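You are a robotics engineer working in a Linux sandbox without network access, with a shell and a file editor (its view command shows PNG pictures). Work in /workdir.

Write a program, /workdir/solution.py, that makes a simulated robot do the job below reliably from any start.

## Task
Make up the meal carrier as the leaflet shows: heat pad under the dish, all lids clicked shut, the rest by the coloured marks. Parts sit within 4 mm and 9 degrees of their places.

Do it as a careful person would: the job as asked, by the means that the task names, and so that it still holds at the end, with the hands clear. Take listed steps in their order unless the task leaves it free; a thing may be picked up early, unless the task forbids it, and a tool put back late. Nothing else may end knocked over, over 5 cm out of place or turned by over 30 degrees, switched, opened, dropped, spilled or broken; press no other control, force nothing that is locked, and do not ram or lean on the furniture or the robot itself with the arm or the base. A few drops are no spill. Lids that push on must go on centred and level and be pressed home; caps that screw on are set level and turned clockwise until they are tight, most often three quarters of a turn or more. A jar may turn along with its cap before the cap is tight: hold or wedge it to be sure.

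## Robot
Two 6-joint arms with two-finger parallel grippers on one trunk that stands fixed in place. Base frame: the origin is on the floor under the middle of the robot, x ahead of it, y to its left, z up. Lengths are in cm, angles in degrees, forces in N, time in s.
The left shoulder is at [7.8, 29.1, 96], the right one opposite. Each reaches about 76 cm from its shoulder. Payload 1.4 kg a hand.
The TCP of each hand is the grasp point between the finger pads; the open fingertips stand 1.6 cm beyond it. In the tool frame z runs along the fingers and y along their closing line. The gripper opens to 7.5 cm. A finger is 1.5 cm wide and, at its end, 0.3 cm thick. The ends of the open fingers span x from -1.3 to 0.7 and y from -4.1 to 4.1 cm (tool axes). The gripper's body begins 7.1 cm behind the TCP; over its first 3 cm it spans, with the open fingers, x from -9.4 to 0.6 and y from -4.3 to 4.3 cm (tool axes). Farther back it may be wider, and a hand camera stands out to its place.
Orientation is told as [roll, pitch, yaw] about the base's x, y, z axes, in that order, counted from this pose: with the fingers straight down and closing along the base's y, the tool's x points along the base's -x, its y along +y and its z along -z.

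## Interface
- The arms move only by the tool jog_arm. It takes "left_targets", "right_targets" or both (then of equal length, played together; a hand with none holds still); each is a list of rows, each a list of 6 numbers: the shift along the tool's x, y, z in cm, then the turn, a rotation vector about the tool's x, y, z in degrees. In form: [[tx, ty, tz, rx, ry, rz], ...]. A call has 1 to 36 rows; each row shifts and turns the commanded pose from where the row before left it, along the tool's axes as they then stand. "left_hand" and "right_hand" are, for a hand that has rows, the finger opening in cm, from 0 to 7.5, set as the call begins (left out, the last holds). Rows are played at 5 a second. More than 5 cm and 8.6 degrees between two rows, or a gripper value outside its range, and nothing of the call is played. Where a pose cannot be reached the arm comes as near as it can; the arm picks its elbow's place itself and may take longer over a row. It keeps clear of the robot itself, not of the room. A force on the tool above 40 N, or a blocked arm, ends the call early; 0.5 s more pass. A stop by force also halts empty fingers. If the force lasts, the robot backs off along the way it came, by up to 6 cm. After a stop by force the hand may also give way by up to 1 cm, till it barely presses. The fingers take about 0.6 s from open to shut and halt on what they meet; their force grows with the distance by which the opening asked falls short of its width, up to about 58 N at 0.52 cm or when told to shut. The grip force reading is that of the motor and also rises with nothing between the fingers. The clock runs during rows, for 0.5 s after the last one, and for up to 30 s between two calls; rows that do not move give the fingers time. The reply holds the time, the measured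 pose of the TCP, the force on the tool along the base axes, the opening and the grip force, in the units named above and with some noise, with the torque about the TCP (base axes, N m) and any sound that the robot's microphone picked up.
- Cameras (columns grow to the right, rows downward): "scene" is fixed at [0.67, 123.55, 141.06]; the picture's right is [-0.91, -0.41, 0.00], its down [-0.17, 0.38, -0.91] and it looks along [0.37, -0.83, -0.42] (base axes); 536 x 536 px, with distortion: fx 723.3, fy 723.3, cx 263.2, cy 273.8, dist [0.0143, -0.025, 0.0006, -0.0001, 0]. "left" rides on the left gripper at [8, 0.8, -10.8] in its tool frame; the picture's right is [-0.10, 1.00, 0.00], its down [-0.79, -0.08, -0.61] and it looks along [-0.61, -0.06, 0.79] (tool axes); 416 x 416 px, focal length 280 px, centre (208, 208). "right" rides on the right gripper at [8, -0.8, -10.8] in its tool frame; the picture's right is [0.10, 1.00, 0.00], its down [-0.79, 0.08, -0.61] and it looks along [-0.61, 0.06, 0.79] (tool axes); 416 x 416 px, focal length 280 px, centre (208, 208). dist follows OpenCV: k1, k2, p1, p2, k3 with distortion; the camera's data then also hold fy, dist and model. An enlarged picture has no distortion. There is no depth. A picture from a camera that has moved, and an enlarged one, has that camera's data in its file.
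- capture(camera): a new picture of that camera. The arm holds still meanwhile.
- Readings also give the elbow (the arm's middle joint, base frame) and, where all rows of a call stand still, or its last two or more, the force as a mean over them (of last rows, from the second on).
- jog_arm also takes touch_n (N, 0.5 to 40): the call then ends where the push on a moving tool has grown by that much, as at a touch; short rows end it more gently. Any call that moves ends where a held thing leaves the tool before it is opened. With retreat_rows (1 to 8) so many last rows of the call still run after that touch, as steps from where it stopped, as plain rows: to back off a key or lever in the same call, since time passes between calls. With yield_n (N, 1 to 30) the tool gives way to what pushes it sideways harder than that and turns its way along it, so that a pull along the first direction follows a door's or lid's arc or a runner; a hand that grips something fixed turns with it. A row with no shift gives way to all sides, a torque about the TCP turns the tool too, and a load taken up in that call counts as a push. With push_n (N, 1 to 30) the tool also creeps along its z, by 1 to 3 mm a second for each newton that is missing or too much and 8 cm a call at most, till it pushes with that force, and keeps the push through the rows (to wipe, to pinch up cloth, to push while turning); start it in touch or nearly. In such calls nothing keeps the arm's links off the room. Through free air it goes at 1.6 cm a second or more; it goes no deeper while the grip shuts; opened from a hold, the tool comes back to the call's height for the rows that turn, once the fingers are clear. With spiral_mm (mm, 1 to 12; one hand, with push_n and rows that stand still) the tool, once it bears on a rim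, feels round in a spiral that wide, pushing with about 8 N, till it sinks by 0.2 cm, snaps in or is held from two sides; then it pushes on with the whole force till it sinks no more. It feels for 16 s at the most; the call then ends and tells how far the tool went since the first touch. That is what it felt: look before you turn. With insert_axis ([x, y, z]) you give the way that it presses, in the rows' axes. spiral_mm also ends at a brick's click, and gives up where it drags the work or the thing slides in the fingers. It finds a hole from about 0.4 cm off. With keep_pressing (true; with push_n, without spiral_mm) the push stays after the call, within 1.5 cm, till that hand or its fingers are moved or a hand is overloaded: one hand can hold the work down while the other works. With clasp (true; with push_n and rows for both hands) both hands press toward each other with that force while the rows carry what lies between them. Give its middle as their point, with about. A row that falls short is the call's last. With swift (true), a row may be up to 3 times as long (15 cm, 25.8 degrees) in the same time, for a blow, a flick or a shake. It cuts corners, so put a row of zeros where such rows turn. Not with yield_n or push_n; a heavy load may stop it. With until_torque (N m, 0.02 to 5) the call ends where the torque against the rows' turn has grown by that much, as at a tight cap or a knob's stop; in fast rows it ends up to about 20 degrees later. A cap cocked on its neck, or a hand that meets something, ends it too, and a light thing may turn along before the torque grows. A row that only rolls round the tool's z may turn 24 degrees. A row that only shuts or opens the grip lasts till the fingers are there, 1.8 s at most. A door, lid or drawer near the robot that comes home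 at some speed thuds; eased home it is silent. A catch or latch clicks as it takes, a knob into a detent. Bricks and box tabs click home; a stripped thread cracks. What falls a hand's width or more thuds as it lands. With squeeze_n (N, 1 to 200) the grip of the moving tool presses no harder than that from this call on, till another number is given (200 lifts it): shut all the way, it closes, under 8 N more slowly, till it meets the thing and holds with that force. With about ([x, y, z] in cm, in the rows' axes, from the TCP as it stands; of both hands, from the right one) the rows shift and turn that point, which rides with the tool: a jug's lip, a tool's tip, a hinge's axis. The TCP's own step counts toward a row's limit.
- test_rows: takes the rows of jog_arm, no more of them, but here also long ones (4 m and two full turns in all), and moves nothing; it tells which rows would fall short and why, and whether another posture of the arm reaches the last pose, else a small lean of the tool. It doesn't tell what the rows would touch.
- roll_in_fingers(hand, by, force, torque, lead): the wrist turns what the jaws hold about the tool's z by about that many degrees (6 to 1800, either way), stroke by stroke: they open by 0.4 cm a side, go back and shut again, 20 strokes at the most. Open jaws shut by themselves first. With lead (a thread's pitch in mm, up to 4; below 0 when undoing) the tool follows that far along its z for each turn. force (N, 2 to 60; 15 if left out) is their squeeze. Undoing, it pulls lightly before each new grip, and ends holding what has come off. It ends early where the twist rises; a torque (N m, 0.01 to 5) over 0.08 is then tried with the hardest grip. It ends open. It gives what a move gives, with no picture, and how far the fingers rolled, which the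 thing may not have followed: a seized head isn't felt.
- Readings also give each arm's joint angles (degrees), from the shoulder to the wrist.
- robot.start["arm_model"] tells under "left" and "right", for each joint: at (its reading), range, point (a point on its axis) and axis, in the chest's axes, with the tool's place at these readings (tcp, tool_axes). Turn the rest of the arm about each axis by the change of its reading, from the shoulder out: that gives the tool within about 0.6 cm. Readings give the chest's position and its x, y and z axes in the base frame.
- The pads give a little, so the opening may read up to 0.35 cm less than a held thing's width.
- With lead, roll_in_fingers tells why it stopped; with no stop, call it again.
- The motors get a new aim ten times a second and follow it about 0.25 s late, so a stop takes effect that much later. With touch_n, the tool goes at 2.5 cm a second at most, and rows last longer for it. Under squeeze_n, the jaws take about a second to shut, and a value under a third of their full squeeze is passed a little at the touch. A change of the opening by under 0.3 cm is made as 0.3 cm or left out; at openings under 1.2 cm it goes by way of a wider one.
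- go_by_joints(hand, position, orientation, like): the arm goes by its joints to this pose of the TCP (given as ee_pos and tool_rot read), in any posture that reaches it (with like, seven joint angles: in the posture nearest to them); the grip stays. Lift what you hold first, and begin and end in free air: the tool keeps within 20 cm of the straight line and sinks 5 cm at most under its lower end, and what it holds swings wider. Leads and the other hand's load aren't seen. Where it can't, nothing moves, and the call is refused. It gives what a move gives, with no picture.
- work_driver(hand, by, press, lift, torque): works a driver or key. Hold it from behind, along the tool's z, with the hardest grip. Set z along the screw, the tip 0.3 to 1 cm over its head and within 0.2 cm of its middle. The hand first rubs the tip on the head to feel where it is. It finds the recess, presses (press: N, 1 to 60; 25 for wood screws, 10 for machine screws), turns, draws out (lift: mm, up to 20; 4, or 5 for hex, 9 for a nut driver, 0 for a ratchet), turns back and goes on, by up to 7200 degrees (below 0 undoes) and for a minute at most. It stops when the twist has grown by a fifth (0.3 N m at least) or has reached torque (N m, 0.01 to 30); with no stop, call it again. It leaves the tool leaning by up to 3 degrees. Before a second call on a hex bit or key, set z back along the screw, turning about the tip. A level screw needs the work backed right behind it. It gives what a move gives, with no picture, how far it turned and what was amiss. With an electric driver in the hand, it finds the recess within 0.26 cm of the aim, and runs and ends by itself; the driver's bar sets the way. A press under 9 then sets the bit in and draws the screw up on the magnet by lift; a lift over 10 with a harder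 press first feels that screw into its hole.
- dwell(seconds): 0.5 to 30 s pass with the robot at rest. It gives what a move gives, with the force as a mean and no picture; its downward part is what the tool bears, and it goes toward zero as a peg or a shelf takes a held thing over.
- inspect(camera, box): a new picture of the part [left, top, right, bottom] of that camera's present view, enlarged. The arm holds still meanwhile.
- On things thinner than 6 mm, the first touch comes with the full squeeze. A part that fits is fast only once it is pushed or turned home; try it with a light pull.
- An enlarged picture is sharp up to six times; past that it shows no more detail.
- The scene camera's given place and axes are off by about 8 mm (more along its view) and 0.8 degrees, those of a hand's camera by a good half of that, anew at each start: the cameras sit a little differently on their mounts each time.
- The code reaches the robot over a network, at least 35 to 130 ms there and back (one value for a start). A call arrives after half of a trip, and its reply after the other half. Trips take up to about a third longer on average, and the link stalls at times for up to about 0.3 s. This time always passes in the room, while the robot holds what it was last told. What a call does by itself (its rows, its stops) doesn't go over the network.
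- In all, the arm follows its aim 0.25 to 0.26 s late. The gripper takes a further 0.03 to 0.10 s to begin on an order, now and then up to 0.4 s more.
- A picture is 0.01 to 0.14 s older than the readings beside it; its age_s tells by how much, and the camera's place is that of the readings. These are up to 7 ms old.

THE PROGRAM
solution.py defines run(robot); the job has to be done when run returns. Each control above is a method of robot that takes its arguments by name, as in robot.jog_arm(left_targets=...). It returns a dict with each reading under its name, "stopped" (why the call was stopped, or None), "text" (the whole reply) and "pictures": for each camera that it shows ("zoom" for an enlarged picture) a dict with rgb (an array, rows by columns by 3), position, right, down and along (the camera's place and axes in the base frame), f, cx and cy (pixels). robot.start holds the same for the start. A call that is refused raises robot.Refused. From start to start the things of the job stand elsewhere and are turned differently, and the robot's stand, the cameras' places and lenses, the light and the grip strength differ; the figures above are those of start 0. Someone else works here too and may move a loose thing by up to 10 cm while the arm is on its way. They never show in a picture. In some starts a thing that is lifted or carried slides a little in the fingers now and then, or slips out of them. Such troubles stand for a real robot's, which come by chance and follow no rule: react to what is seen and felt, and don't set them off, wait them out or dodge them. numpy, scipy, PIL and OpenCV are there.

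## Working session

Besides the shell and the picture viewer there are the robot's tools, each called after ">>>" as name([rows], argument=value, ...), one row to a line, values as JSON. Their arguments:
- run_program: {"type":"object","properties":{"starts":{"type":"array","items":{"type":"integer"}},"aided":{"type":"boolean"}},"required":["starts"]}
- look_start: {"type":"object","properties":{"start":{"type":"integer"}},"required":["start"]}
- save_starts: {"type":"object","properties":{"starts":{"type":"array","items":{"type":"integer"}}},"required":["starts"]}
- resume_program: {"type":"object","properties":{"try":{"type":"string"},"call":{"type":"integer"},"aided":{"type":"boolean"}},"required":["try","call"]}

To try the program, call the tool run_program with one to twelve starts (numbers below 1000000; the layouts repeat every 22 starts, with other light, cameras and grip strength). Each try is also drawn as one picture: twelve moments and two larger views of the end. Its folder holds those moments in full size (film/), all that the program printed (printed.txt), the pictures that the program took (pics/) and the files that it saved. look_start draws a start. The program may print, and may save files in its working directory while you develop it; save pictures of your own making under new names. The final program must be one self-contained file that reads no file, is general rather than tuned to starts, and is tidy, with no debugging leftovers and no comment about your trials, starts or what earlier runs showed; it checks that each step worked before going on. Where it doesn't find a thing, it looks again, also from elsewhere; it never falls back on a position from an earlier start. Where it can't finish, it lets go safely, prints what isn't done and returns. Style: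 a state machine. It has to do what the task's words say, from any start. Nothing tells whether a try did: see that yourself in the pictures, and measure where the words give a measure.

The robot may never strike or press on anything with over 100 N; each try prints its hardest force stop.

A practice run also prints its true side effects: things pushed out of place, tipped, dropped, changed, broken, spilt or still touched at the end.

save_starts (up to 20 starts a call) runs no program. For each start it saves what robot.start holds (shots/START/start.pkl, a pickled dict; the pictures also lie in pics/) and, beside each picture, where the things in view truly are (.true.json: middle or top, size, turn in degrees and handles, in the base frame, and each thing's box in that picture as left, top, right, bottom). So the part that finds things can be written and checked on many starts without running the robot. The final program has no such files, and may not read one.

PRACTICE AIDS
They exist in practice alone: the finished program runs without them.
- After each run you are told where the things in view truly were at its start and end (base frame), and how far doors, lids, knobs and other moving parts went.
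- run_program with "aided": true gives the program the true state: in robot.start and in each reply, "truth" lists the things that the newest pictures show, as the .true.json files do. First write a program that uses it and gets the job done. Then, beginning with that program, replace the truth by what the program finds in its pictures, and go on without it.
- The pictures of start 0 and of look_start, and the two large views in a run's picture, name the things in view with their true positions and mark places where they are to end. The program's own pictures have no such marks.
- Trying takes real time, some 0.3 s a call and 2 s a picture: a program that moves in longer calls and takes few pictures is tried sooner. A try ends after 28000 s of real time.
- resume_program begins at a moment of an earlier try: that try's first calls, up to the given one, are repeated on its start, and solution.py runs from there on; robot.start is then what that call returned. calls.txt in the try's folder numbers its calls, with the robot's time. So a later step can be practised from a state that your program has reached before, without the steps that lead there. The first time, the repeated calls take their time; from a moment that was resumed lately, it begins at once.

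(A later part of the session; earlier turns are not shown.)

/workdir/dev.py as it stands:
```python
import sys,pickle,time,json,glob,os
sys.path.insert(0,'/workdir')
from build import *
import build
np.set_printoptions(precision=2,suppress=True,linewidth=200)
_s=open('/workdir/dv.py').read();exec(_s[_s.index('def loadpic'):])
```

>>> run_program(starts=[148,149,150,151,152,153,154,155,156,157,158,159], aided=false)

```text
start 148: the program ran to its end; ended at 1258 s after 694 calls; force stops 0; side effects: none; picture: runs/048_start148/film.png
truly, at the start (base frame, cm): meal carrier middle [51.8, 5.4, 77.8], turned -91.0 degrees; heat pad middle [63.8, 33.1, 77.2], turned -91.0 degrees; dinner dish middle [43.1, 33.5, 78.7], turned -91.0 degrees; finger roll middle [62.2, 45.5, 78.4], turned -91.0 degrees; easy grip fork middle [46.8, 48.2, 77.4], turned -1.0 degrees; easy grip spoon middle [46.7, 43.0, 77.4], turned -1.0 degrees; soup pot middle [48.9, -27.6, 78.9], turned -91.0 degrees; pea pot middle [48.8, -35.9, 78.9], turned -91.0 degrees; custard pot middle [49.0, -19.3, 78.9], turned -91.0 degrees; feeding cup middle [57.1, -36.0, 80.4], turned -91.0 degrees; drinking straw middle [64.5, -36.8, 83.1], turned -91.0 degrees; butter portion middle [56.5, -18.7, 77.3], turned -91.0 degrees; jam portion middle [63.3, -18.8, 77.3], turned -91.0 degrees; little salt pot middle [60.4, -22.9, 78.6], turned -91.0 degrees; little pepper pot middle [64.6, -26.0, 78.6], turned -91.0 degrees; diet peg middle [64.6, -31.3, 78.3], turned -91.0 degrees
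truly, at the end (base frame, cm): meal carrier middle [51.8, 5.4, 77.8], turned -91.0 degrees; heat pad middle [50.9, 15.8, 77.4], turned 89.0 degrees; dinner dish middle [51.1, 15.6, 80.5], turned -91.0 degrees; finger roll middle [50.8, 4.6, 80.4], turned -91.0 degrees; easy grip fork middle [42.2, 14.2, 79.8], turned -90.0 degrees; easy grip spoon middle [42.0, -3.5, 79.8], turned -92.0 degrees; soup pot middle [60.9, 18.8, 79.9], turned -30.0 degrees; pea pot middle [60.7, 10.5, 79.9], turned -30.0 degrees; custard pot middle [60.6, 2.4, 79.9], turned -49.0 degrees; feeding cup middle [60.5, -7.2, 81.0], turned -64.0 degrees; drinking straw middle [60.5, -7.1, 84.2], turned -59.0 degrees; butter portion middle [53.6, -2.8, 79.7], turned -97.0 degrees; jam portion middle [47.9, -2.7, 79.7], turned -101.0 degrees; little salt pot middle [54.7, -9.3, 80.2], turned -88.0 degrees; little pepper pot middle [50.7, -9.4, 80.2], turned -70.0 degrees; diet peg middle [46.8, -9.3, 79.7], turned -62.0 degrees
The carrier is made up.

start 149: the program ran to its end; ended at 1054 s after 610 calls; force stops 0; side effects: none; picture: runs/048_start149/film.png
truly, at the start (base frame, cm): meal carrier middle [48.2, 8.9, 77.8], turned -91.0 degrees; heat pad middle [60.3, 36.6, 77.2], turned -91.0 degrees; dinner dish middle [39.6, 37.1, 78.7], turned -91.0 degrees; finger roll middle [58.7, 49.0, 78.4], turned -91.0 degrees; easy grip fork middle [43.2, 51.7, 77.4], turned -1.0 degrees; easy grip spoon middle [43.2, 46.5, 77.4], turned -1.0 degrees; soup pot middle [45.4, -24.1, 78.9], turned -91.0 degrees; pea pot middle [45.3, -32.4, 78.9], turned -91.0 degrees; custard pot middle [45.5, -15.8, 78.9], turned -91.0 degrees; feeding cup middle [53.6, -32.5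, 80.4], turned -91.0 degrees; drinking straw middle [61.0, -33.2, 83.1], turned -91.0 degrees; butter portion middle [53.0, -15.2, 77.3], turned -91.0 degrees; jam portion middle [59.8, -15.2, 77.3], turned -91.0 degrees; little salt pot middle [56.9, -19.4, 78.6], turned -91.0 degrees; little pepper pot middle [61.0, -22.4, 78.6], turned -91.0 degrees; diet peg middle [61.1, -27.7, 78.3], turned -91.0 degrees
truly, at the end (base frame, cm): meal carrier middle [48.2, 8.9, 77.8], turned -91.0 degrees; dinner dish middle [47.5, 19.2, 80.5], turned -91.0 degrees; finger roll middle [47.2, 8.2, 80.4], turned -91.0 degrees; easy grip fork middle [38.7, 17.8, 79.8], turned -90.0 degrees; easy grip spoon middle [38.4, 0.3, 79.8], turned -91.0 degrees; soup pot middle [57.3, 22.3, 79.9], turned -56.0 degrees; pea pot middle [57.2, 14.2, 79.9], turned -48.0 degrees; custard pot middle [57.1, 5.9, 79.9], turned -59.0 degrees; feeding cup middle [57.0, -3.6, 81.0], turned -59.0 degrees; drinking straw middle [56.9, -3.7, 84.3], turned -58.0 degrees; butter portion middle [50.0, 0.8, 79.7], turned -99.0 degrees; jam portion middle [44.3, 0.7, 79.7], turned -85.0 degrees; little salt pot middle [51.1, -6.0, 80.2], turned -105.0 degrees; little pepper pot middle [47.3, -5.8, 80.2], turned -69.0 degrees; diet peg middle [43.3, -5.7, 79.7], turned -51.0 degrees; dish lid middle [47.5, 19.2, 83.6], turned 89.0 degrees
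The carrier is made up.

start 150: the program ran to its end; ended at 1112 s after 632 calls; force stops 0; side effects: none; picture: runs/048_start150/film.png
truly, at the start (base frame, cm): meal carrier middle [51.8, 5.4, 77.8], turned -91.0 degrees; heat pad middle [63.8, 33.1, 77.2], turned -91.0 degrees; dinner dish middle [43.1, 33.5, 78.7], turned -91.0 degrees; finger roll middle [62.3, 45.5, 78.4], turned -91.0 degrees; easy grip fork middle [46.8, 48.2, 77.4], turned -1.0 degrees; easy grip spoon middle [46.7, 43.0, 77.4], turned -1.0 degrees; soup pot middle [48.9, -27.6, 78.9], turned -91.0 degrees; pea pot middle [48.8, -35.9, 78.9], turned -91.0 degrees; custard pot middle [49.0, -19.3, 78.9], turned -91.0 degrees; feeding cup middle [57.1, -36.0, 80.4], turned -91.0 degrees; drinking straw middle [64.5, -36.8, 83.1], turned -91.0 degrees; butter portion middle [56.5, -18.7, 77.3], turned -91.0 degrees; jam portion middle [63.3, -18.8, 77.3], turned -91.0 degrees; little salt pot middle [60.4, -23.0, 78.6], turned -91.0 degrees; little pepper pot middle [64.6, -26.0, 78.6], turned -91.0 degrees; diet peg middle [64.6, -31.3, 78.3], turned -91.0 degrees
truly, at the end (base frame, cm): meal carrier middle [51.8, 5.4, 77.8], turned -91.0 degrees; dinner dish middle [51.1, 15.6, 80.5], turned -91.0 degrees; finger roll middle [50.8, 4.7, 80.4], turned -92.0 degrees; easy grip fork middle [42.2, 14.2, 79.8], turned -90.0 degrees; easy grip spoon middle [42.0, -3.3, 79.8], turned -90.0 degrees; soup pot middle [60.7, 18.7, 79.9], turned -29.0 degrees; pea pot middle [60.8, 10.5, 79.9], turned -23.0 degrees; custard pot middle [60.7, 2.3, 79.9], turned -78.0 degrees; feeding cup middle [60.4, -7.3, 81.0], turned -65.0 degrees; drinking straw middle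 [60.4, -7.4, 84.2], turned -51.0 degrees; butter portion middle [53.5, -2.7, 79.7], turned -95.0 degrees; jam portion middle [48.0, -2.8, 79.7], turned -94.0 degrees; little salt pot middle [54.7, -9.5, 80.2], turned -97.0 degrees; little pepper pot middle [50.8, -9.5, 80.2], turned -61.0 degrees; diet peg middle [46.8, -9.3, 79.7], turned -64.0 degrees; dish lid middle [51.1, 15.6, 83.6], turned -91.0 degrees
The carrier is made up.

start 151: the program ran to its end; ended at 1219 s after 686 calls; force stops 0; side effects: none; picture: runs/048_start151/film.png
truly, at the start (base frame, cm): meal carrier middle [51.8, 5.4, 77.8], turned -91.0 degrees; heat pad middle [63.8, 33.1, 77.2], turned -91.0 degrees; dinner dish middle [43.1, 33.5, 78.7], turned -91.0 degrees; finger roll middle [62.2, 45.5, 78.4], turned -91.0 degrees; easy grip fork middle [46.8, 48.2, 77.4], turned -1.0 degrees; easy grip spoon middle [46.7, 43.0, 77.4], turned -1.0 degrees; soup pot middle [48.9, -27.6, 78.9], turned -91.0 degrees; pea pot middle [48.8, -35.9, 78.9], turned -91.0 degrees; custard pot middle [49.0, -19.3, 78.9], turned -91.0 degrees; feeding cup middle [57.1, -36.0, 80.4], turned -91.0 degrees; drinking straw middle [64.5, -36.8, 83.1], turned -91.0 degrees; butter portion middle [56.5, -18.7, 77.3], turned -91.0 degrees; jam portion middle [63.3, -18.8, 77.3], turned -91.0 degrees; little salt pot middle [60.4, -22.9, 78.6], turned -91.0 degrees; little pepper pot middle [64.6, -26.0, 78.6], turned -91.0 degrees; diet peg middle [64.6, -31.3, 78.3], turned -91.0 degrees
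truly, at the end (base frame, cm): meal carrier middle [51.8, 5.4, 77.8], turned -91.0 degrees; dinner dish middle [51.1, 15.7, 80.5], turned -91.0 degrees; finger roll middle [50.8, 4.7, 80.4], turned -91.0 degrees; easy grip fork middle [42.3, 14.2, 79.8], turned -90.0 degrees; easy grip spoon middle [42.0, -3.3, 79.8], turned -90.0 degrees; soup pot middle [60.9, 18.8, 79.9], turned -29.0 degrees; pea pot middle [60.8, 10.6, 79.9], turned -40.0 degrees; custard pot middle [60.7, 2.3, 79.9], turned -55.0 degrees; feeding cup middle [60.6, -7.2, 81.0], turned -71.0 degrees; drinking straw middle [60.5, -7.2, 84.2], turned -60.0 degrees; butter portion middle [53.6, -2.7, 79.7], turned -99.0 degrees; jam portion middle [48.0, -2.8, 79.7], turned -90.0 degrees; little salt pot middle [54.7, -9.4, 80.2], turned -104.0 degrees; little pepper pot middle [50.9, -9.4, 80.2], turned -70.0 degrees; diet peg middle [46.9, -9.3, 79.7], turned -69.0 degrees; dish lid middle [51.1, 15.7, 83.6], turned 89.0 degrees
The carrier is made up.

start 152: the program ran to its end; ended at 1344 s after 776 calls; force stops 0; side effects: none; picture: runs/048_start152/film.png
truly, at the start (base frame, cm): meal carrier middle [51.8, 5.4, 77.8], turned -91.0 degrees; heat pad middle [63.8, 33.1, 77.2], turned -91.0 degrees; dinner dish middle [43.1, 33.5, 78.7], turned -91.0 degrees; finger roll middle [62.2, 45.5, 78.4], turned -91.0 degrees; easy grip fork middle [46.8, 48.2, 77.4], turned -1.0 degrees; easy grip spoon middle [46.7, 43.0, 77.4], turned -1.0 degrees; soup pot middle [48.9, -27.6, 78.9], turned -91.0 degrees; pea pot middle [48.8, -35.9, 78.9], turned -91.0 degrees; custard pot middle [49.0, -19.3, 78.9], turned -91.0 degrees; feeding cup middle [57.1, -36.0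, 80.4], turned -91.0 degrees; drinking straw middle [64.5, -36.8, 83.1], turned -91.0 degrees; butter portion middle [56.5, -18.7, 77.3], turned -91.0 degrees; jam portion middle [63.3, -18.8, 77.3], turned -91.0 degrees; little salt pot middle [60.4, -22.9, 78.6], turned -91.0 degrees; little pepper pot middle [64.6, -26.0, 78.6], turned -91.0 degrees; diet peg middle [64.6, -31.3, 78.3], turned -91.0 degrees
truly, at the end (base frame, cm): meal carrier middle [51.8, 5.4, 77.8], turned -91.0 degrees; dinner dish middle [51.1, 15.7, 80.5], turned -91.0 degrees; finger roll middle [50.8, 4.7, 80.4], turned -91.0 degrees; easy grip fork middle [42.2, 14.2, 79.8], turned -90.0 degrees; easy grip spoon middle [42.0, -3.4, 79.8], turned -91.0 degrees; soup pot middle [60.8, 18.7, 79.9], turned -21.0 degrees; pea pot middle [60.8, 10.5, 79.9], turned -35.0 degrees; custard pot middle [60.7, 2.4, 79.9], turned -84.0 degrees; feeding cup middle [60.5, -7.2, 81.0], turned -64.0 degrees; drinking straw middle [60.5, -7.1, 84.2], turned -67.0 degrees; butter portion middle [53.4, -2.9, 79.7], turned -101.0 degrees; jam portion middle [48.0, -2.7, 79.7], turned -89.0 degrees; little salt pot middle [54.7, -9.3, 80.2], turned -93.0 degrees; little pepper pot middle [50.7, -9.5, 80.2], turned -74.0 degrees; diet peg middle [46.9, -9.3, 79.7], turned -71.0 degrees; dish lid middle [51.1, 15.7, 83.6], turned 89.0 degrees
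The carrier is made up.

start 153: the program ran to its end; ended at 1353 s after 735 calls; force stops 0; side effects: none; picture: runs/048_start153/film.png
truly, at the start (base frame, cm): meal carrier middle [51.8, 5.4, 77.8], turned -91.0 degrees; heat pad middle [63.8, 33.1, 77.2], turned -91.0 degrees; dinner dish middle [43.1, 33.5, 78.7], turned -91.0 degrees; finger roll middle [62.2, 45.5, 78.4], turned -91.0 degrees; easy grip fork middle [46.8, 48.2, 77.4], turned -1.0 degrees; easy grip spoon middle [46.7, 43.0, 77.4], turned -1.0 degrees; soup pot middle [48.9, -27.6, 78.9], turned -91.0 degrees; pea pot middle [48.8, -35.9, 78.9], turned -91.0 degrees; custard pot middle [49.0, -19.3, 78.9], turned -91.0 degrees; feeding cup middle [57.1, -36.0, 80.4], turned -91.0 degrees; drinking straw middle [64.5, -36.8, 83.1], turned -91.0 degrees; butter portion middle [56.5, -18.7, 77.3], turned -91.0 degrees; jam portion middle [63.3, -18.8, 77.3], turned -91.0 degrees; little salt pot middle [60.4, -22.9, 78.6], turned -91.0 degrees; little pepper pot middle [64.6, -26.0, 78.6], turned -91.0 degrees; diet peg middle [64.6, -31.3, 78.3], turned -91.0 degrees
truly, at the end (base frame, cm): meal carrier middle [51.8, 5.4, 77.8], turned -91.0 degrees; dinner dish middle [51.0, 15.7, 80.5], turned -91.0 degrees; finger roll middle [50.8, 4.7, 80.4], turned -91.0 degrees; easy grip fork middle [42.4, 14.2, 79.8], turned -90.0 degrees; easy grip spoon middle [42.1, -3.4, 79.8], turned -89.0 degrees; soup pot middle [60.9, 18.7, 79.9], turned -35.0 degrees; pea pot middle [60.8, 10.6, 79.9], turned -52.0 degrees; custard pot middle [60.6, 2.4, 79.9], turned -61.0 degrees; feeding cup middle [60.5, -7.2, 81.0], turned -58.0 degrees; drinking straw middle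 [60.6, -7.1, 84.2], turned -57.0 degrees; butter portion middle [53.6, -2.8, 79.7], turned -99.0 degrees; jam portion middle [48.0, -2.7, 79.7], turned -98.0 degrees; little salt pot middle [54.7, -9.4, 80.2], turned -80.0 degrees; little pepper pot middle [50.9, -9.4, 80.2], turned -82.0 degrees; diet peg middle [46.8, -9.3, 79.7], turned -68.0 degrees; dish lid middle [51.0, 15.7, 83.6], turned 89.0 degrees
The carrier is made up.

start 154: the program ran to its end; ended at 1177 s after 681 calls; force stops 0; side effects: none; picture: runs/048_start154/film.png
truly, at the start (base frame, cm): meal carrier middle [51.8, 5.4, 77.8], turned -91.0 degrees; heat pad middle [64.5, 34.6, 77.2], turned -88.0 degrees; dinner dish middle [43.8, 33.9, 78.7], turned -88.0 degrees; finger roll middle [62.2, 46.9, 78.4], turned -88.0 degrees; easy grip fork middle [46.6, 48.7, 77.4], turned 2.0 degrees; easy grip spoon middle [46.9, 43.5, 77.4], turned 2.0 degrees; soup pot middle [48.9, -27.6, 78.9], turned -91.0 degrees; pea pot middle [48.8, -35.9, 78.9], turned -91.0 degrees; custard pot middle [49.0, -19.3, 78.9], turned -91.0 degrees; feeding cup middle [57.1, -36.0, 80.4], turned -91.0 degrees; drinking straw middle [64.5, -36.8, 83.1], turned -91.0 degrees; butter portion middle [56.5, -18.7, 77.3], turned -91.0 degrees; jam portion middle [63.3, -18.8, 77.3], turned -91.0 degrees; little salt pot middle [60.4, -22.9, 78.6], turned -91.0 degrees; little pepper pot middle [64.6, -26.0, 78.6], turned -91.0 degrees; diet peg middle [64.6, -31.3, 78.3], turned -91.0 degrees
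truly, at the end (base frame, cm): meal carrier middle [51.8, 5.4, 77.8], turned -91.0 degrees; dinner dish middle [51.0, 15.6, 80.5], turned -90.0 degrees; finger roll middle [50.8, 4.7, 80.4], turned -90.0 degrees; easy grip fork middle [42.1, 14.2, 79.8], turned -90.0 degrees; easy grip spoon middle [42.0, -3.3, 79.8], turned -91.0 degrees; soup pot middle [60.9, 18.8, 79.9], turned -53.0 degrees; pea pot middle [60.8, 10.6, 79.9], turned -44.0 degrees; custard pot middle [60.6, 2.5, 79.9], turned -55.0 degrees; feeding cup middle [60.6, -7.2, 81.0], turned -65.0 degrees; drinking straw middle [60.5, -7.2, 84.2], turned -57.0 degrees; butter portion middle [53.5, -2.8, 79.7], turned -68.0 degrees; jam portion middle [47.9, -2.9, 79.7], turned -101.0 degrees; little salt pot middle [54.6, -9.5, 80.2], turned -92.0 degrees; little pepper pot middle [50.8, -9.4, 80.2], turned -64.0 degrees; diet peg middle [46.8, -9.3, 79.7], turned -61.0 degrees; dish lid middle [51.0, 15.6, 83.6], turned 90.0 degrees
The carrier is made up.

start 155: the program ran to its end; ended at 1193 s after 647 calls; force stops 0; side effects: none; picture: runs/048_start155/film.png
truly, at the start (base frame, cm): meal carrier middle [48.2, 16.0, 77.8], turned -91.0 degrees; heat pad middle [60.3, 43.7, 77.2], turned -91.0 degrees; dinner dish middle [39.6, 44.1, 78.7], turned -91.0 degrees; finger roll middle [58.7, 56.1, 78.4], turned -91.0 degrees; easy grip fork middle [43.2, 58.8, 77.4], turned -1.0 degrees; easy grip spoon middle [43.2, 53.6, 77.4], turned -1.0 degrees; soup pot middle [45.4, -17.0, 78.9], turned -91.0 degrees; pea pot middle [45.3, -25.3, 78.9], turned -91.0 degrees; custard pot middle [45.5, -8.7, 78.9], turned -91.0 degrees; feeding cup middle [53.6, -25.4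, 80.4], turned -91.0 degrees; drinking straw middle [61.0, -26.2, 83.1], turned -91.0 degrees; butter portion middle [53.0, -8.1, 77.3], turned -91.0 degrees; jam portion middle [59.8, -8.2, 77.3], turned -91.0 degrees; little salt pot middle [56.9, -12.3, 78.6], turned -91.0 degrees; little pepper pot middle [61.0, -15.4, 78.6], turned -91.0 degrees; diet peg middle [61.1, -20.7, 78.3], turned -91.0 degrees
truly, at the end (base frame, cm): meal carrier middle [48.2, 16.0, 77.8], turned -91.0 degrees; dinner dish middle [47.5, 26.2, 80.5], turned -91.0 degrees; finger roll middle [47.3, 15.3, 80.4], turned -91.0 degrees; easy grip fork middle [38.7, 24.8, 79.8], turned -91.0 degrees; easy grip spoon middle [38.5, 7.3, 79.8], turned -91.0 degrees; soup pot middle [57.3, 29.4, 79.9], turned -35.0 degrees; pea pot middle [57.2, 21.1, 79.9], turned -24.0 degrees; custard pot middle [57.1, 13.2, 79.9], turned -66.0 degrees; feeding cup middle [57.0, 3.5, 81.0], turned -65.0 degrees; drinking straw middle [56.9, 3.5, 84.3], turned -68.0 degrees; butter portion middle [50.1, 7.7, 79.7], turned -78.0 degrees; jam portion middle [44.4, 7.9, 79.7], turned -79.0 degrees; little salt pot middle [51.1, 1.3, 80.2], turned -98.0 degrees; little pepper pot middle [47.3, 1.3, 80.2], turned -60.0 degrees; diet peg middle [43.3, 1.3, 79.7], turned -53.0 degrees; dish lid middle [47.5, 26.2, 83.6], turned 89.0 degrees
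The carrier is made up.

start 156: the program ran to its end; ended at 1116 s after 645 calls; force stops 0; side effects: none; picture: runs/048_start156/film.png
truly, at the start (base frame, cm): meal carrier middle [48.2, 8.9, 77.8], turned -91.0 degrees; heat pad middle [60.3, 36.6, 77.2], turned -91.0 degrees; dinner dish middle [39.6, 37.1, 78.7], turned -91.0 degrees; finger roll middle [58.7, 49.0, 78.4], turned -91.0 degrees; easy grip fork middle [43.2, 51.7, 77.4], turned -1.0 degrees; easy grip spoon middle [43.2, 46.5, 77.4], turned -1.0 degrees; soup pot middle [45.4, -24.1, 78.9], turned -91.0 degrees; pea pot middle [45.3, -32.4, 78.9], turned -91.0 degrees; custard pot middle [45.5, -15.8, 78.9], turned -91.0 degrees; feeding cup middle [53.6, -32.5, 80.4], turned -91.0 degrees; drinking straw middle [61.0, -33.2, 83.1], turned -91.0 degrees; butter portion middle [53.0, -15.2, 77.3], turned -91.0 degrees; jam portion middle [59.8, -15.2, 77.3], turned -91.0 degrees; little salt pot middle [56.9, -19.4, 78.6], turned -91.0 degrees; little pepper pot middle [61.0, -22.4, 78.6], turned -91.0 degrees; diet peg middle [61.1, -27.7, 78.3], turned -91.0 degrees
truly, at the end (base frame, cm): meal carrier middle [48.2, 8.9, 77.8], turned -91.0 degrees; dinner dish middle [47.5, 19.1, 80.5], turned -91.0 degrees; finger roll middle [47.2, 8.1, 80.4], turned -88.0 degrees; easy grip fork middle [38.7, 17.8, 79.8], turned -91.0 degrees; easy grip spoon middle [38.5, 0.1, 79.8], turned -91.0 degrees; soup pot middle [57.3, 22.3, 79.9], turned -57.0 degrees; pea pot middle [57.2, 14.2, 79.9], turned -33.0 degrees; custard pot middle [57.1, 5.9, 79.9], turned -64.0 degrees; feeding cup middle [57.0, -3.6, 81.0], turned -57.0 degrees; drinking straw middle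 [56.9, -3.6, 84.2], turned -67.0 degrees; butter portion middle [50.0, 0.8, 79.7], turned -96.0 degrees; jam portion middle [44.4, 0.8, 79.7], turned -104.0 degrees; little salt pot middle [51.2, -5.9, 80.2], turned -109.0 degrees; little pepper pot middle [47.3, -5.8, 80.2], turned -75.0 degrees; diet peg middle [43.3, -5.8, 79.7], turned -61.0 degrees; dish lid middle [47.5, 19.1, 83.6], turned 89.0 degrees
The carrier is made up.

start 157: the program ran to its end; ended at 1137 s after 653 calls; force stops 0; side effects: none; picture: runs/048_start157/film.png
truly, at the start (base frame, cm): meal carrier middle [51.8, 5.4, 77.8], turned -91.0 degrees; heat pad middle [63.8, 33.1, 77.2], turned -91.0 degrees; dinner dish middle [43.1, 33.5, 78.7], turned -91.0 degrees; finger roll middle [62.3, 45.5, 78.4], turned -91.0 degrees; easy grip fork middle [46.8, 48.2, 77.4], turned -1.0 degrees; easy grip spoon middle [46.7, 43.0, 77.4], turned -1.0 degrees; soup pot middle [48.9, -27.6, 78.9], turned -91.0 degrees; pea pot middle [48.8, -35.9, 78.9], turned -91.0 degrees; custard pot middle [49.0, -19.3, 78.9], turned -91.0 degrees; feeding cup middle [57.1, -36.0, 80.4], turned -91.0 degrees; drinking straw middle [64.5, -36.8, 83.1], turned -91.0 degrees; butter portion middle [56.5, -18.7, 77.3], turned -91.0 degrees; jam portion middle [63.3, -18.8, 77.3], turned -91.0 degrees; little salt pot middle [60.4, -23.0, 78.6], turned -91.0 degrees; little pepper pot middle [64.6, -26.0, 78.6], turned -91.0 degrees; diet peg middle [64.6, -31.3, 78.3], turned -91.0 degrees
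truly, at the end (base frame, cm): meal carrier middle [51.8, 5.4, 77.8], turned -91.0 degrees; dinner dish middle [51.1, 15.7, 80.5], turned -91.0 degrees; finger roll middle [50.8, 4.6, 80.4], turned -90.0 degrees; easy grip fork middle [42.3, 14.2, 79.8], turned -90.0 degrees; easy grip spoon middle [42.1, -3.4, 79.8], turned -90.0 degrees; soup pot middle [60.7, 18.9, 79.9], turned -33.0 degrees; pea pot middle [60.8, 10.6, 79.9], turned -37.0 degrees; custard pot middle [60.6, 2.4, 79.9], turned -79.0 degrees; feeding cup middle [60.5, -7.2, 81.0], turned -62.0 degrees; drinking straw middle [60.5, -7.1, 84.2], turned -64.0 degrees; butter portion middle [53.6, -2.9, 79.7], turned -100.0 degrees; jam portion middle [48.0, -2.7, 79.7], turned -101.0 degrees; little salt pot middle [54.7, -9.4, 80.2], turned -84.0 degrees; little pepper pot middle [50.9, -9.4, 80.2], turned -67.0 degrees; diet peg middle [46.7, -9.3, 79.7], turned -57.0 degrees; dish lid middle [51.1, 15.7, 83.6], turned 90.0 degrees
The carrier is made up.

start 158: the program ran to its end; ended at 1177 s after 666 calls; force stops 0; side effects: none; picture: runs/048_start158/film.png
truly, at the start (base frame, cm): meal carrier middle [48.2, 16.0, 77.8], turned -91.0 degrees; heat pad middle [60.3, 43.7, 77.2], turned -91.0 degrees; dinner dish middle [39.6, 44.1, 78.7], turned -91.0 degrees; finger roll middle [58.7, 56.1, 78.4], turned -91.0 degrees; easy grip fork middle [43.2, 58.8, 77.4], turned -1.0 degrees; easy grip spoon middle [43.2, 53.6, 77.4], turned -1.0 degrees; soup pot middle [45.4, -17.0, 78.9], turned -91.0 degrees; pea pot middle [45.3, -25.3, 78.9], turned -91.0 degrees; custard pot middle [45.5, -8.7, 78.9], turned -91.0 degrees; feeding cup middle [53.6, -25.4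, 80.4], turned -91.0 degrees; drinking straw middle [61.0, -26.2, 83.1], turned -91.0 degrees; butter portion middle [53.0, -8.1, 77.3], turned -91.0 degrees; jam portion middle [59.8, -8.2, 77.3], turned -91.0 degrees; little salt pot middle [56.9, -12.3, 78.6], turned -91.0 degrees; little pepper pot middle [61.0, -15.4, 78.6], turned -91.0 degrees; diet peg middle [61.1, -20.7, 78.3], turned -91.0 degrees
truly, at the end (base frame, cm): meal carrier middle [48.3, 16.0, 77.8], turned -91.0 degrees; dinner dish middle [47.6, 26.2, 80.5], turned -91.0 degrees; finger roll middle [47.4, 15.2, 80.4], turned -91.0 degrees; easy grip fork middle [38.8, 24.9, 79.8], turned -91.0 degrees; easy grip spoon middle [38.4, 7.3, 79.8], turned -91.0 degrees; soup pot middle [57.4, 29.4, 79.9], turned -48.0 degrees; pea pot middle [57.3, 21.2, 79.9], turned -33.0 degrees; custard pot middle [57.2, 12.9, 79.9], turned -67.0 degrees; feeding cup middle [57.0, 3.4, 81.0], turned -65.0 degrees; drinking straw middle [57.0, 3.4, 84.2], turned -62.0 degrees; butter portion middle [50.1, 7.8, 79.7], turned -96.0 degrees; jam portion middle [44.5, 7.9, 79.7], turned -94.0 degrees; little salt pot middle [51.1, 1.2, 80.2], turned -103.0 degrees; little pepper pot middle [47.2, 1.1, 80.2], turned -74.0 degrees; diet peg middle [43.4, 1.3, 79.7], turned -53.0 degrees; dish lid middle [47.6, 26.2, 83.6], turned 89.0 degrees
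The carrier is made up.

start 159: the program ran to its end; ended at 1135 s after 655 calls; force stops 0; side effects: none; picture: runs/048_start159/film.png
truly, at the start (base frame, cm): meal carrier middle [48.2, 8.9, 77.8], turned -91.0 degrees; heat pad middle [60.3, 36.6, 77.2], turned -91.0 degrees; dinner dish middle [39.6, 37.1, 78.7], turned -91.0 degrees; finger roll middle [58.7, 49.0, 78.4], turned -91.0 degrees; easy grip fork middle [43.2, 51.7, 77.4], turned -1.0 degrees; easy grip spoon middle [43.2, 46.5, 77.4], turned -1.0 degrees; soup pot middle [45.4, -24.1, 78.9], turned -91.0 degrees; pea pot middle [45.3, -32.4, 78.9], turned -91.0 degrees; custard pot middle [45.5, -15.8, 78.9], turned -91.0 degrees; feeding cup middle [53.6, -32.5, 80.4], turned -91.0 degrees; drinking straw middle [61.0, -33.2, 83.1], turned -91.0 degrees; butter portion middle [53.0, -15.2, 77.3], turned -91.0 degrees; jam portion middle [59.8, -15.2, 77.3], turned -91.0 degrees; little salt pot middle [56.9, -19.4, 78.6], turned -91.0 degrees; little pepper pot middle [61.0, -22.4, 78.6], turned -91.0 degrees; diet peg middle [61.1, -27.7, 78.3], turned -91.0 degrees
truly, at the end (base frame, cm): meal carrier middle [48.2, 8.9, 77.8], turned -91.0 degrees; dinner dish middle [47.5, 19.1, 80.5], turned -91.0 degrees; finger roll middle [47.3, 8.2, 80.4], turned -90.0 degrees; easy grip fork middle [38.7, 17.8, 79.8], turned -91.0 degrees; easy grip spoon middle [38.6, 0.2, 79.8], turned -90.0 degrees; soup pot middle [57.3, 22.4, 79.9], turned -116.0 degrees; pea pot middle [57.2, 14.2, 79.9], turned -34.0 degrees; custard pot middle [57.2, 5.9, 79.9], turned -59.0 degrees; feeding cup middle [57.0, -3.6, 81.0], turned -65.0 degrees; drinking straw middle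 [56.9, -3.6, 84.3], turned -53.0 degrees; butter portion middle [49.8, 0.6, 79.7], turned -97.0 degrees; jam portion middle [44.4, 0.9, 79.7], turned -100.0 degrees; little salt pot middle [51.1, -5.9, 80.2], turned -104.0 degrees; little pepper pot middle [47.2, -5.8, 80.2], turned -52.0 degrees; diet peg middle [43.3, -5.8, 79.7], turned -62.0 degrees; dish lid middle [47.5, 19.1, 83.6], turned 89.0 degrees
The carrier is made up.
```

```bash
cd /workdir && grep -n go_by_joints runs/048_*/calls.txt; for d in runs/048_*; do echo $d $(wc -l < $d/calls.txt) $(ls $d/pics/*.png | wc -l); done; cat pv.py; ls runs/048_start148; head -20 runs/048_start148/calls.txt | cut -c1-220
```

```text
runs/048_start148 694 220
runs/048_start149 610 205
runs/048_start150 632 208
runs/048_start151 686 216
runs/048_start152 776 245
runs/048_start153 735 237
runs/048_start154 681 216
runs/048_start155 647 213
runs/048_start156 645 204
runs/048_start157 653 216
runs/048_start158 666 219
runs/048_start159 655 205
from dev import *
def picmap(run):
    calls=[int(l.split()[0]) for l in open(run+'/calls.txt') if l.split()[3] in('capture','inspect')]
    pics=sorted([p for p in glob.glob(run+'/pics/*.png') if not os.path.basename(p).startswith('000')],key=lambda p:int(os.path.basename(p).split('_')[0]))
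    assert len(calls)==len(pics),(len(calls),len(pics))
    return dict(zip(calls,pics))
if __name__=='__main__':
    ims=[];lab=[];size=int(os.environ.get('S',400))
    for a in sys.argv[1:]:
        if '_' in a: run='runs/'+a;M=picmap(run);continue
        c=list(M)[int(a)] if int(a)<0 else int(a)
        ims.append(cv2.resize(cv2.imread(M[c])[...,::-1],(size,size),interpolation=cv2.INTER_AREA));lab.append(f'{run[-3:]}:{c}')
    sheet(ims,int(os.environ.get('C',4)),labels=lab)
calls.txt
film
film.png
pics
printed.txt
solution.py
1 2.6 s jog_arm
2 2.7 s capture
3 5.8 s jog_arm
4 6.0 s capture
5 9.8 s jog_arm
6 10.0 s capture
7 12.6 s jog_arm
8 12.7 s capture
9 15.4 s jog_arm
10 15.5 s capture
11 19.2 s jog_arm
12 19.4 s capture
13 22.1 s jog_arm
14 22.2 s capture
15 27.4 s jog_arm
16 27.6 s capture
17 32.4 s jog_arm
18 32.5 s capture
19 34.4 s jog_arm
20 34.8 s capture
```

View /workdir/runs/048_start152/film.png

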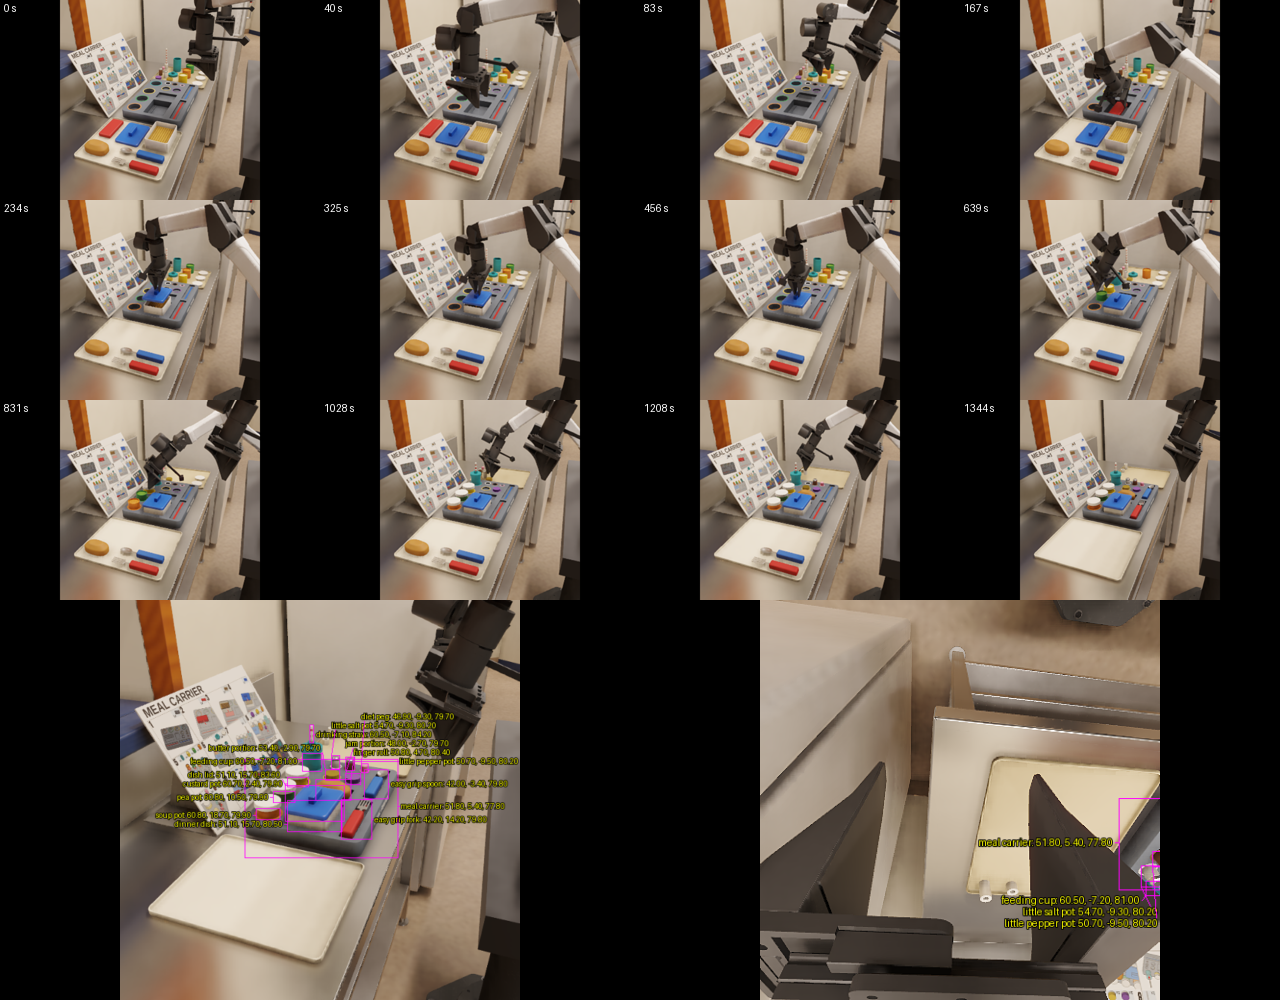

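```bash
cd /workdir && A=""; for s in 148 149 150 151 152 153; do A="$A 048_start$s -5 -2"; done; S=400 C=4 python3 pv.py $A && cp pics/m.png pics/end048a.png; A=""; for s in 154 155 156 157 158 159; do A="$A 048_start$s -5 -2"; done; S=400 C=4 python3 pv.py $A && cp pics/m.png pics/end048b.png
```

```text
(no output)
```

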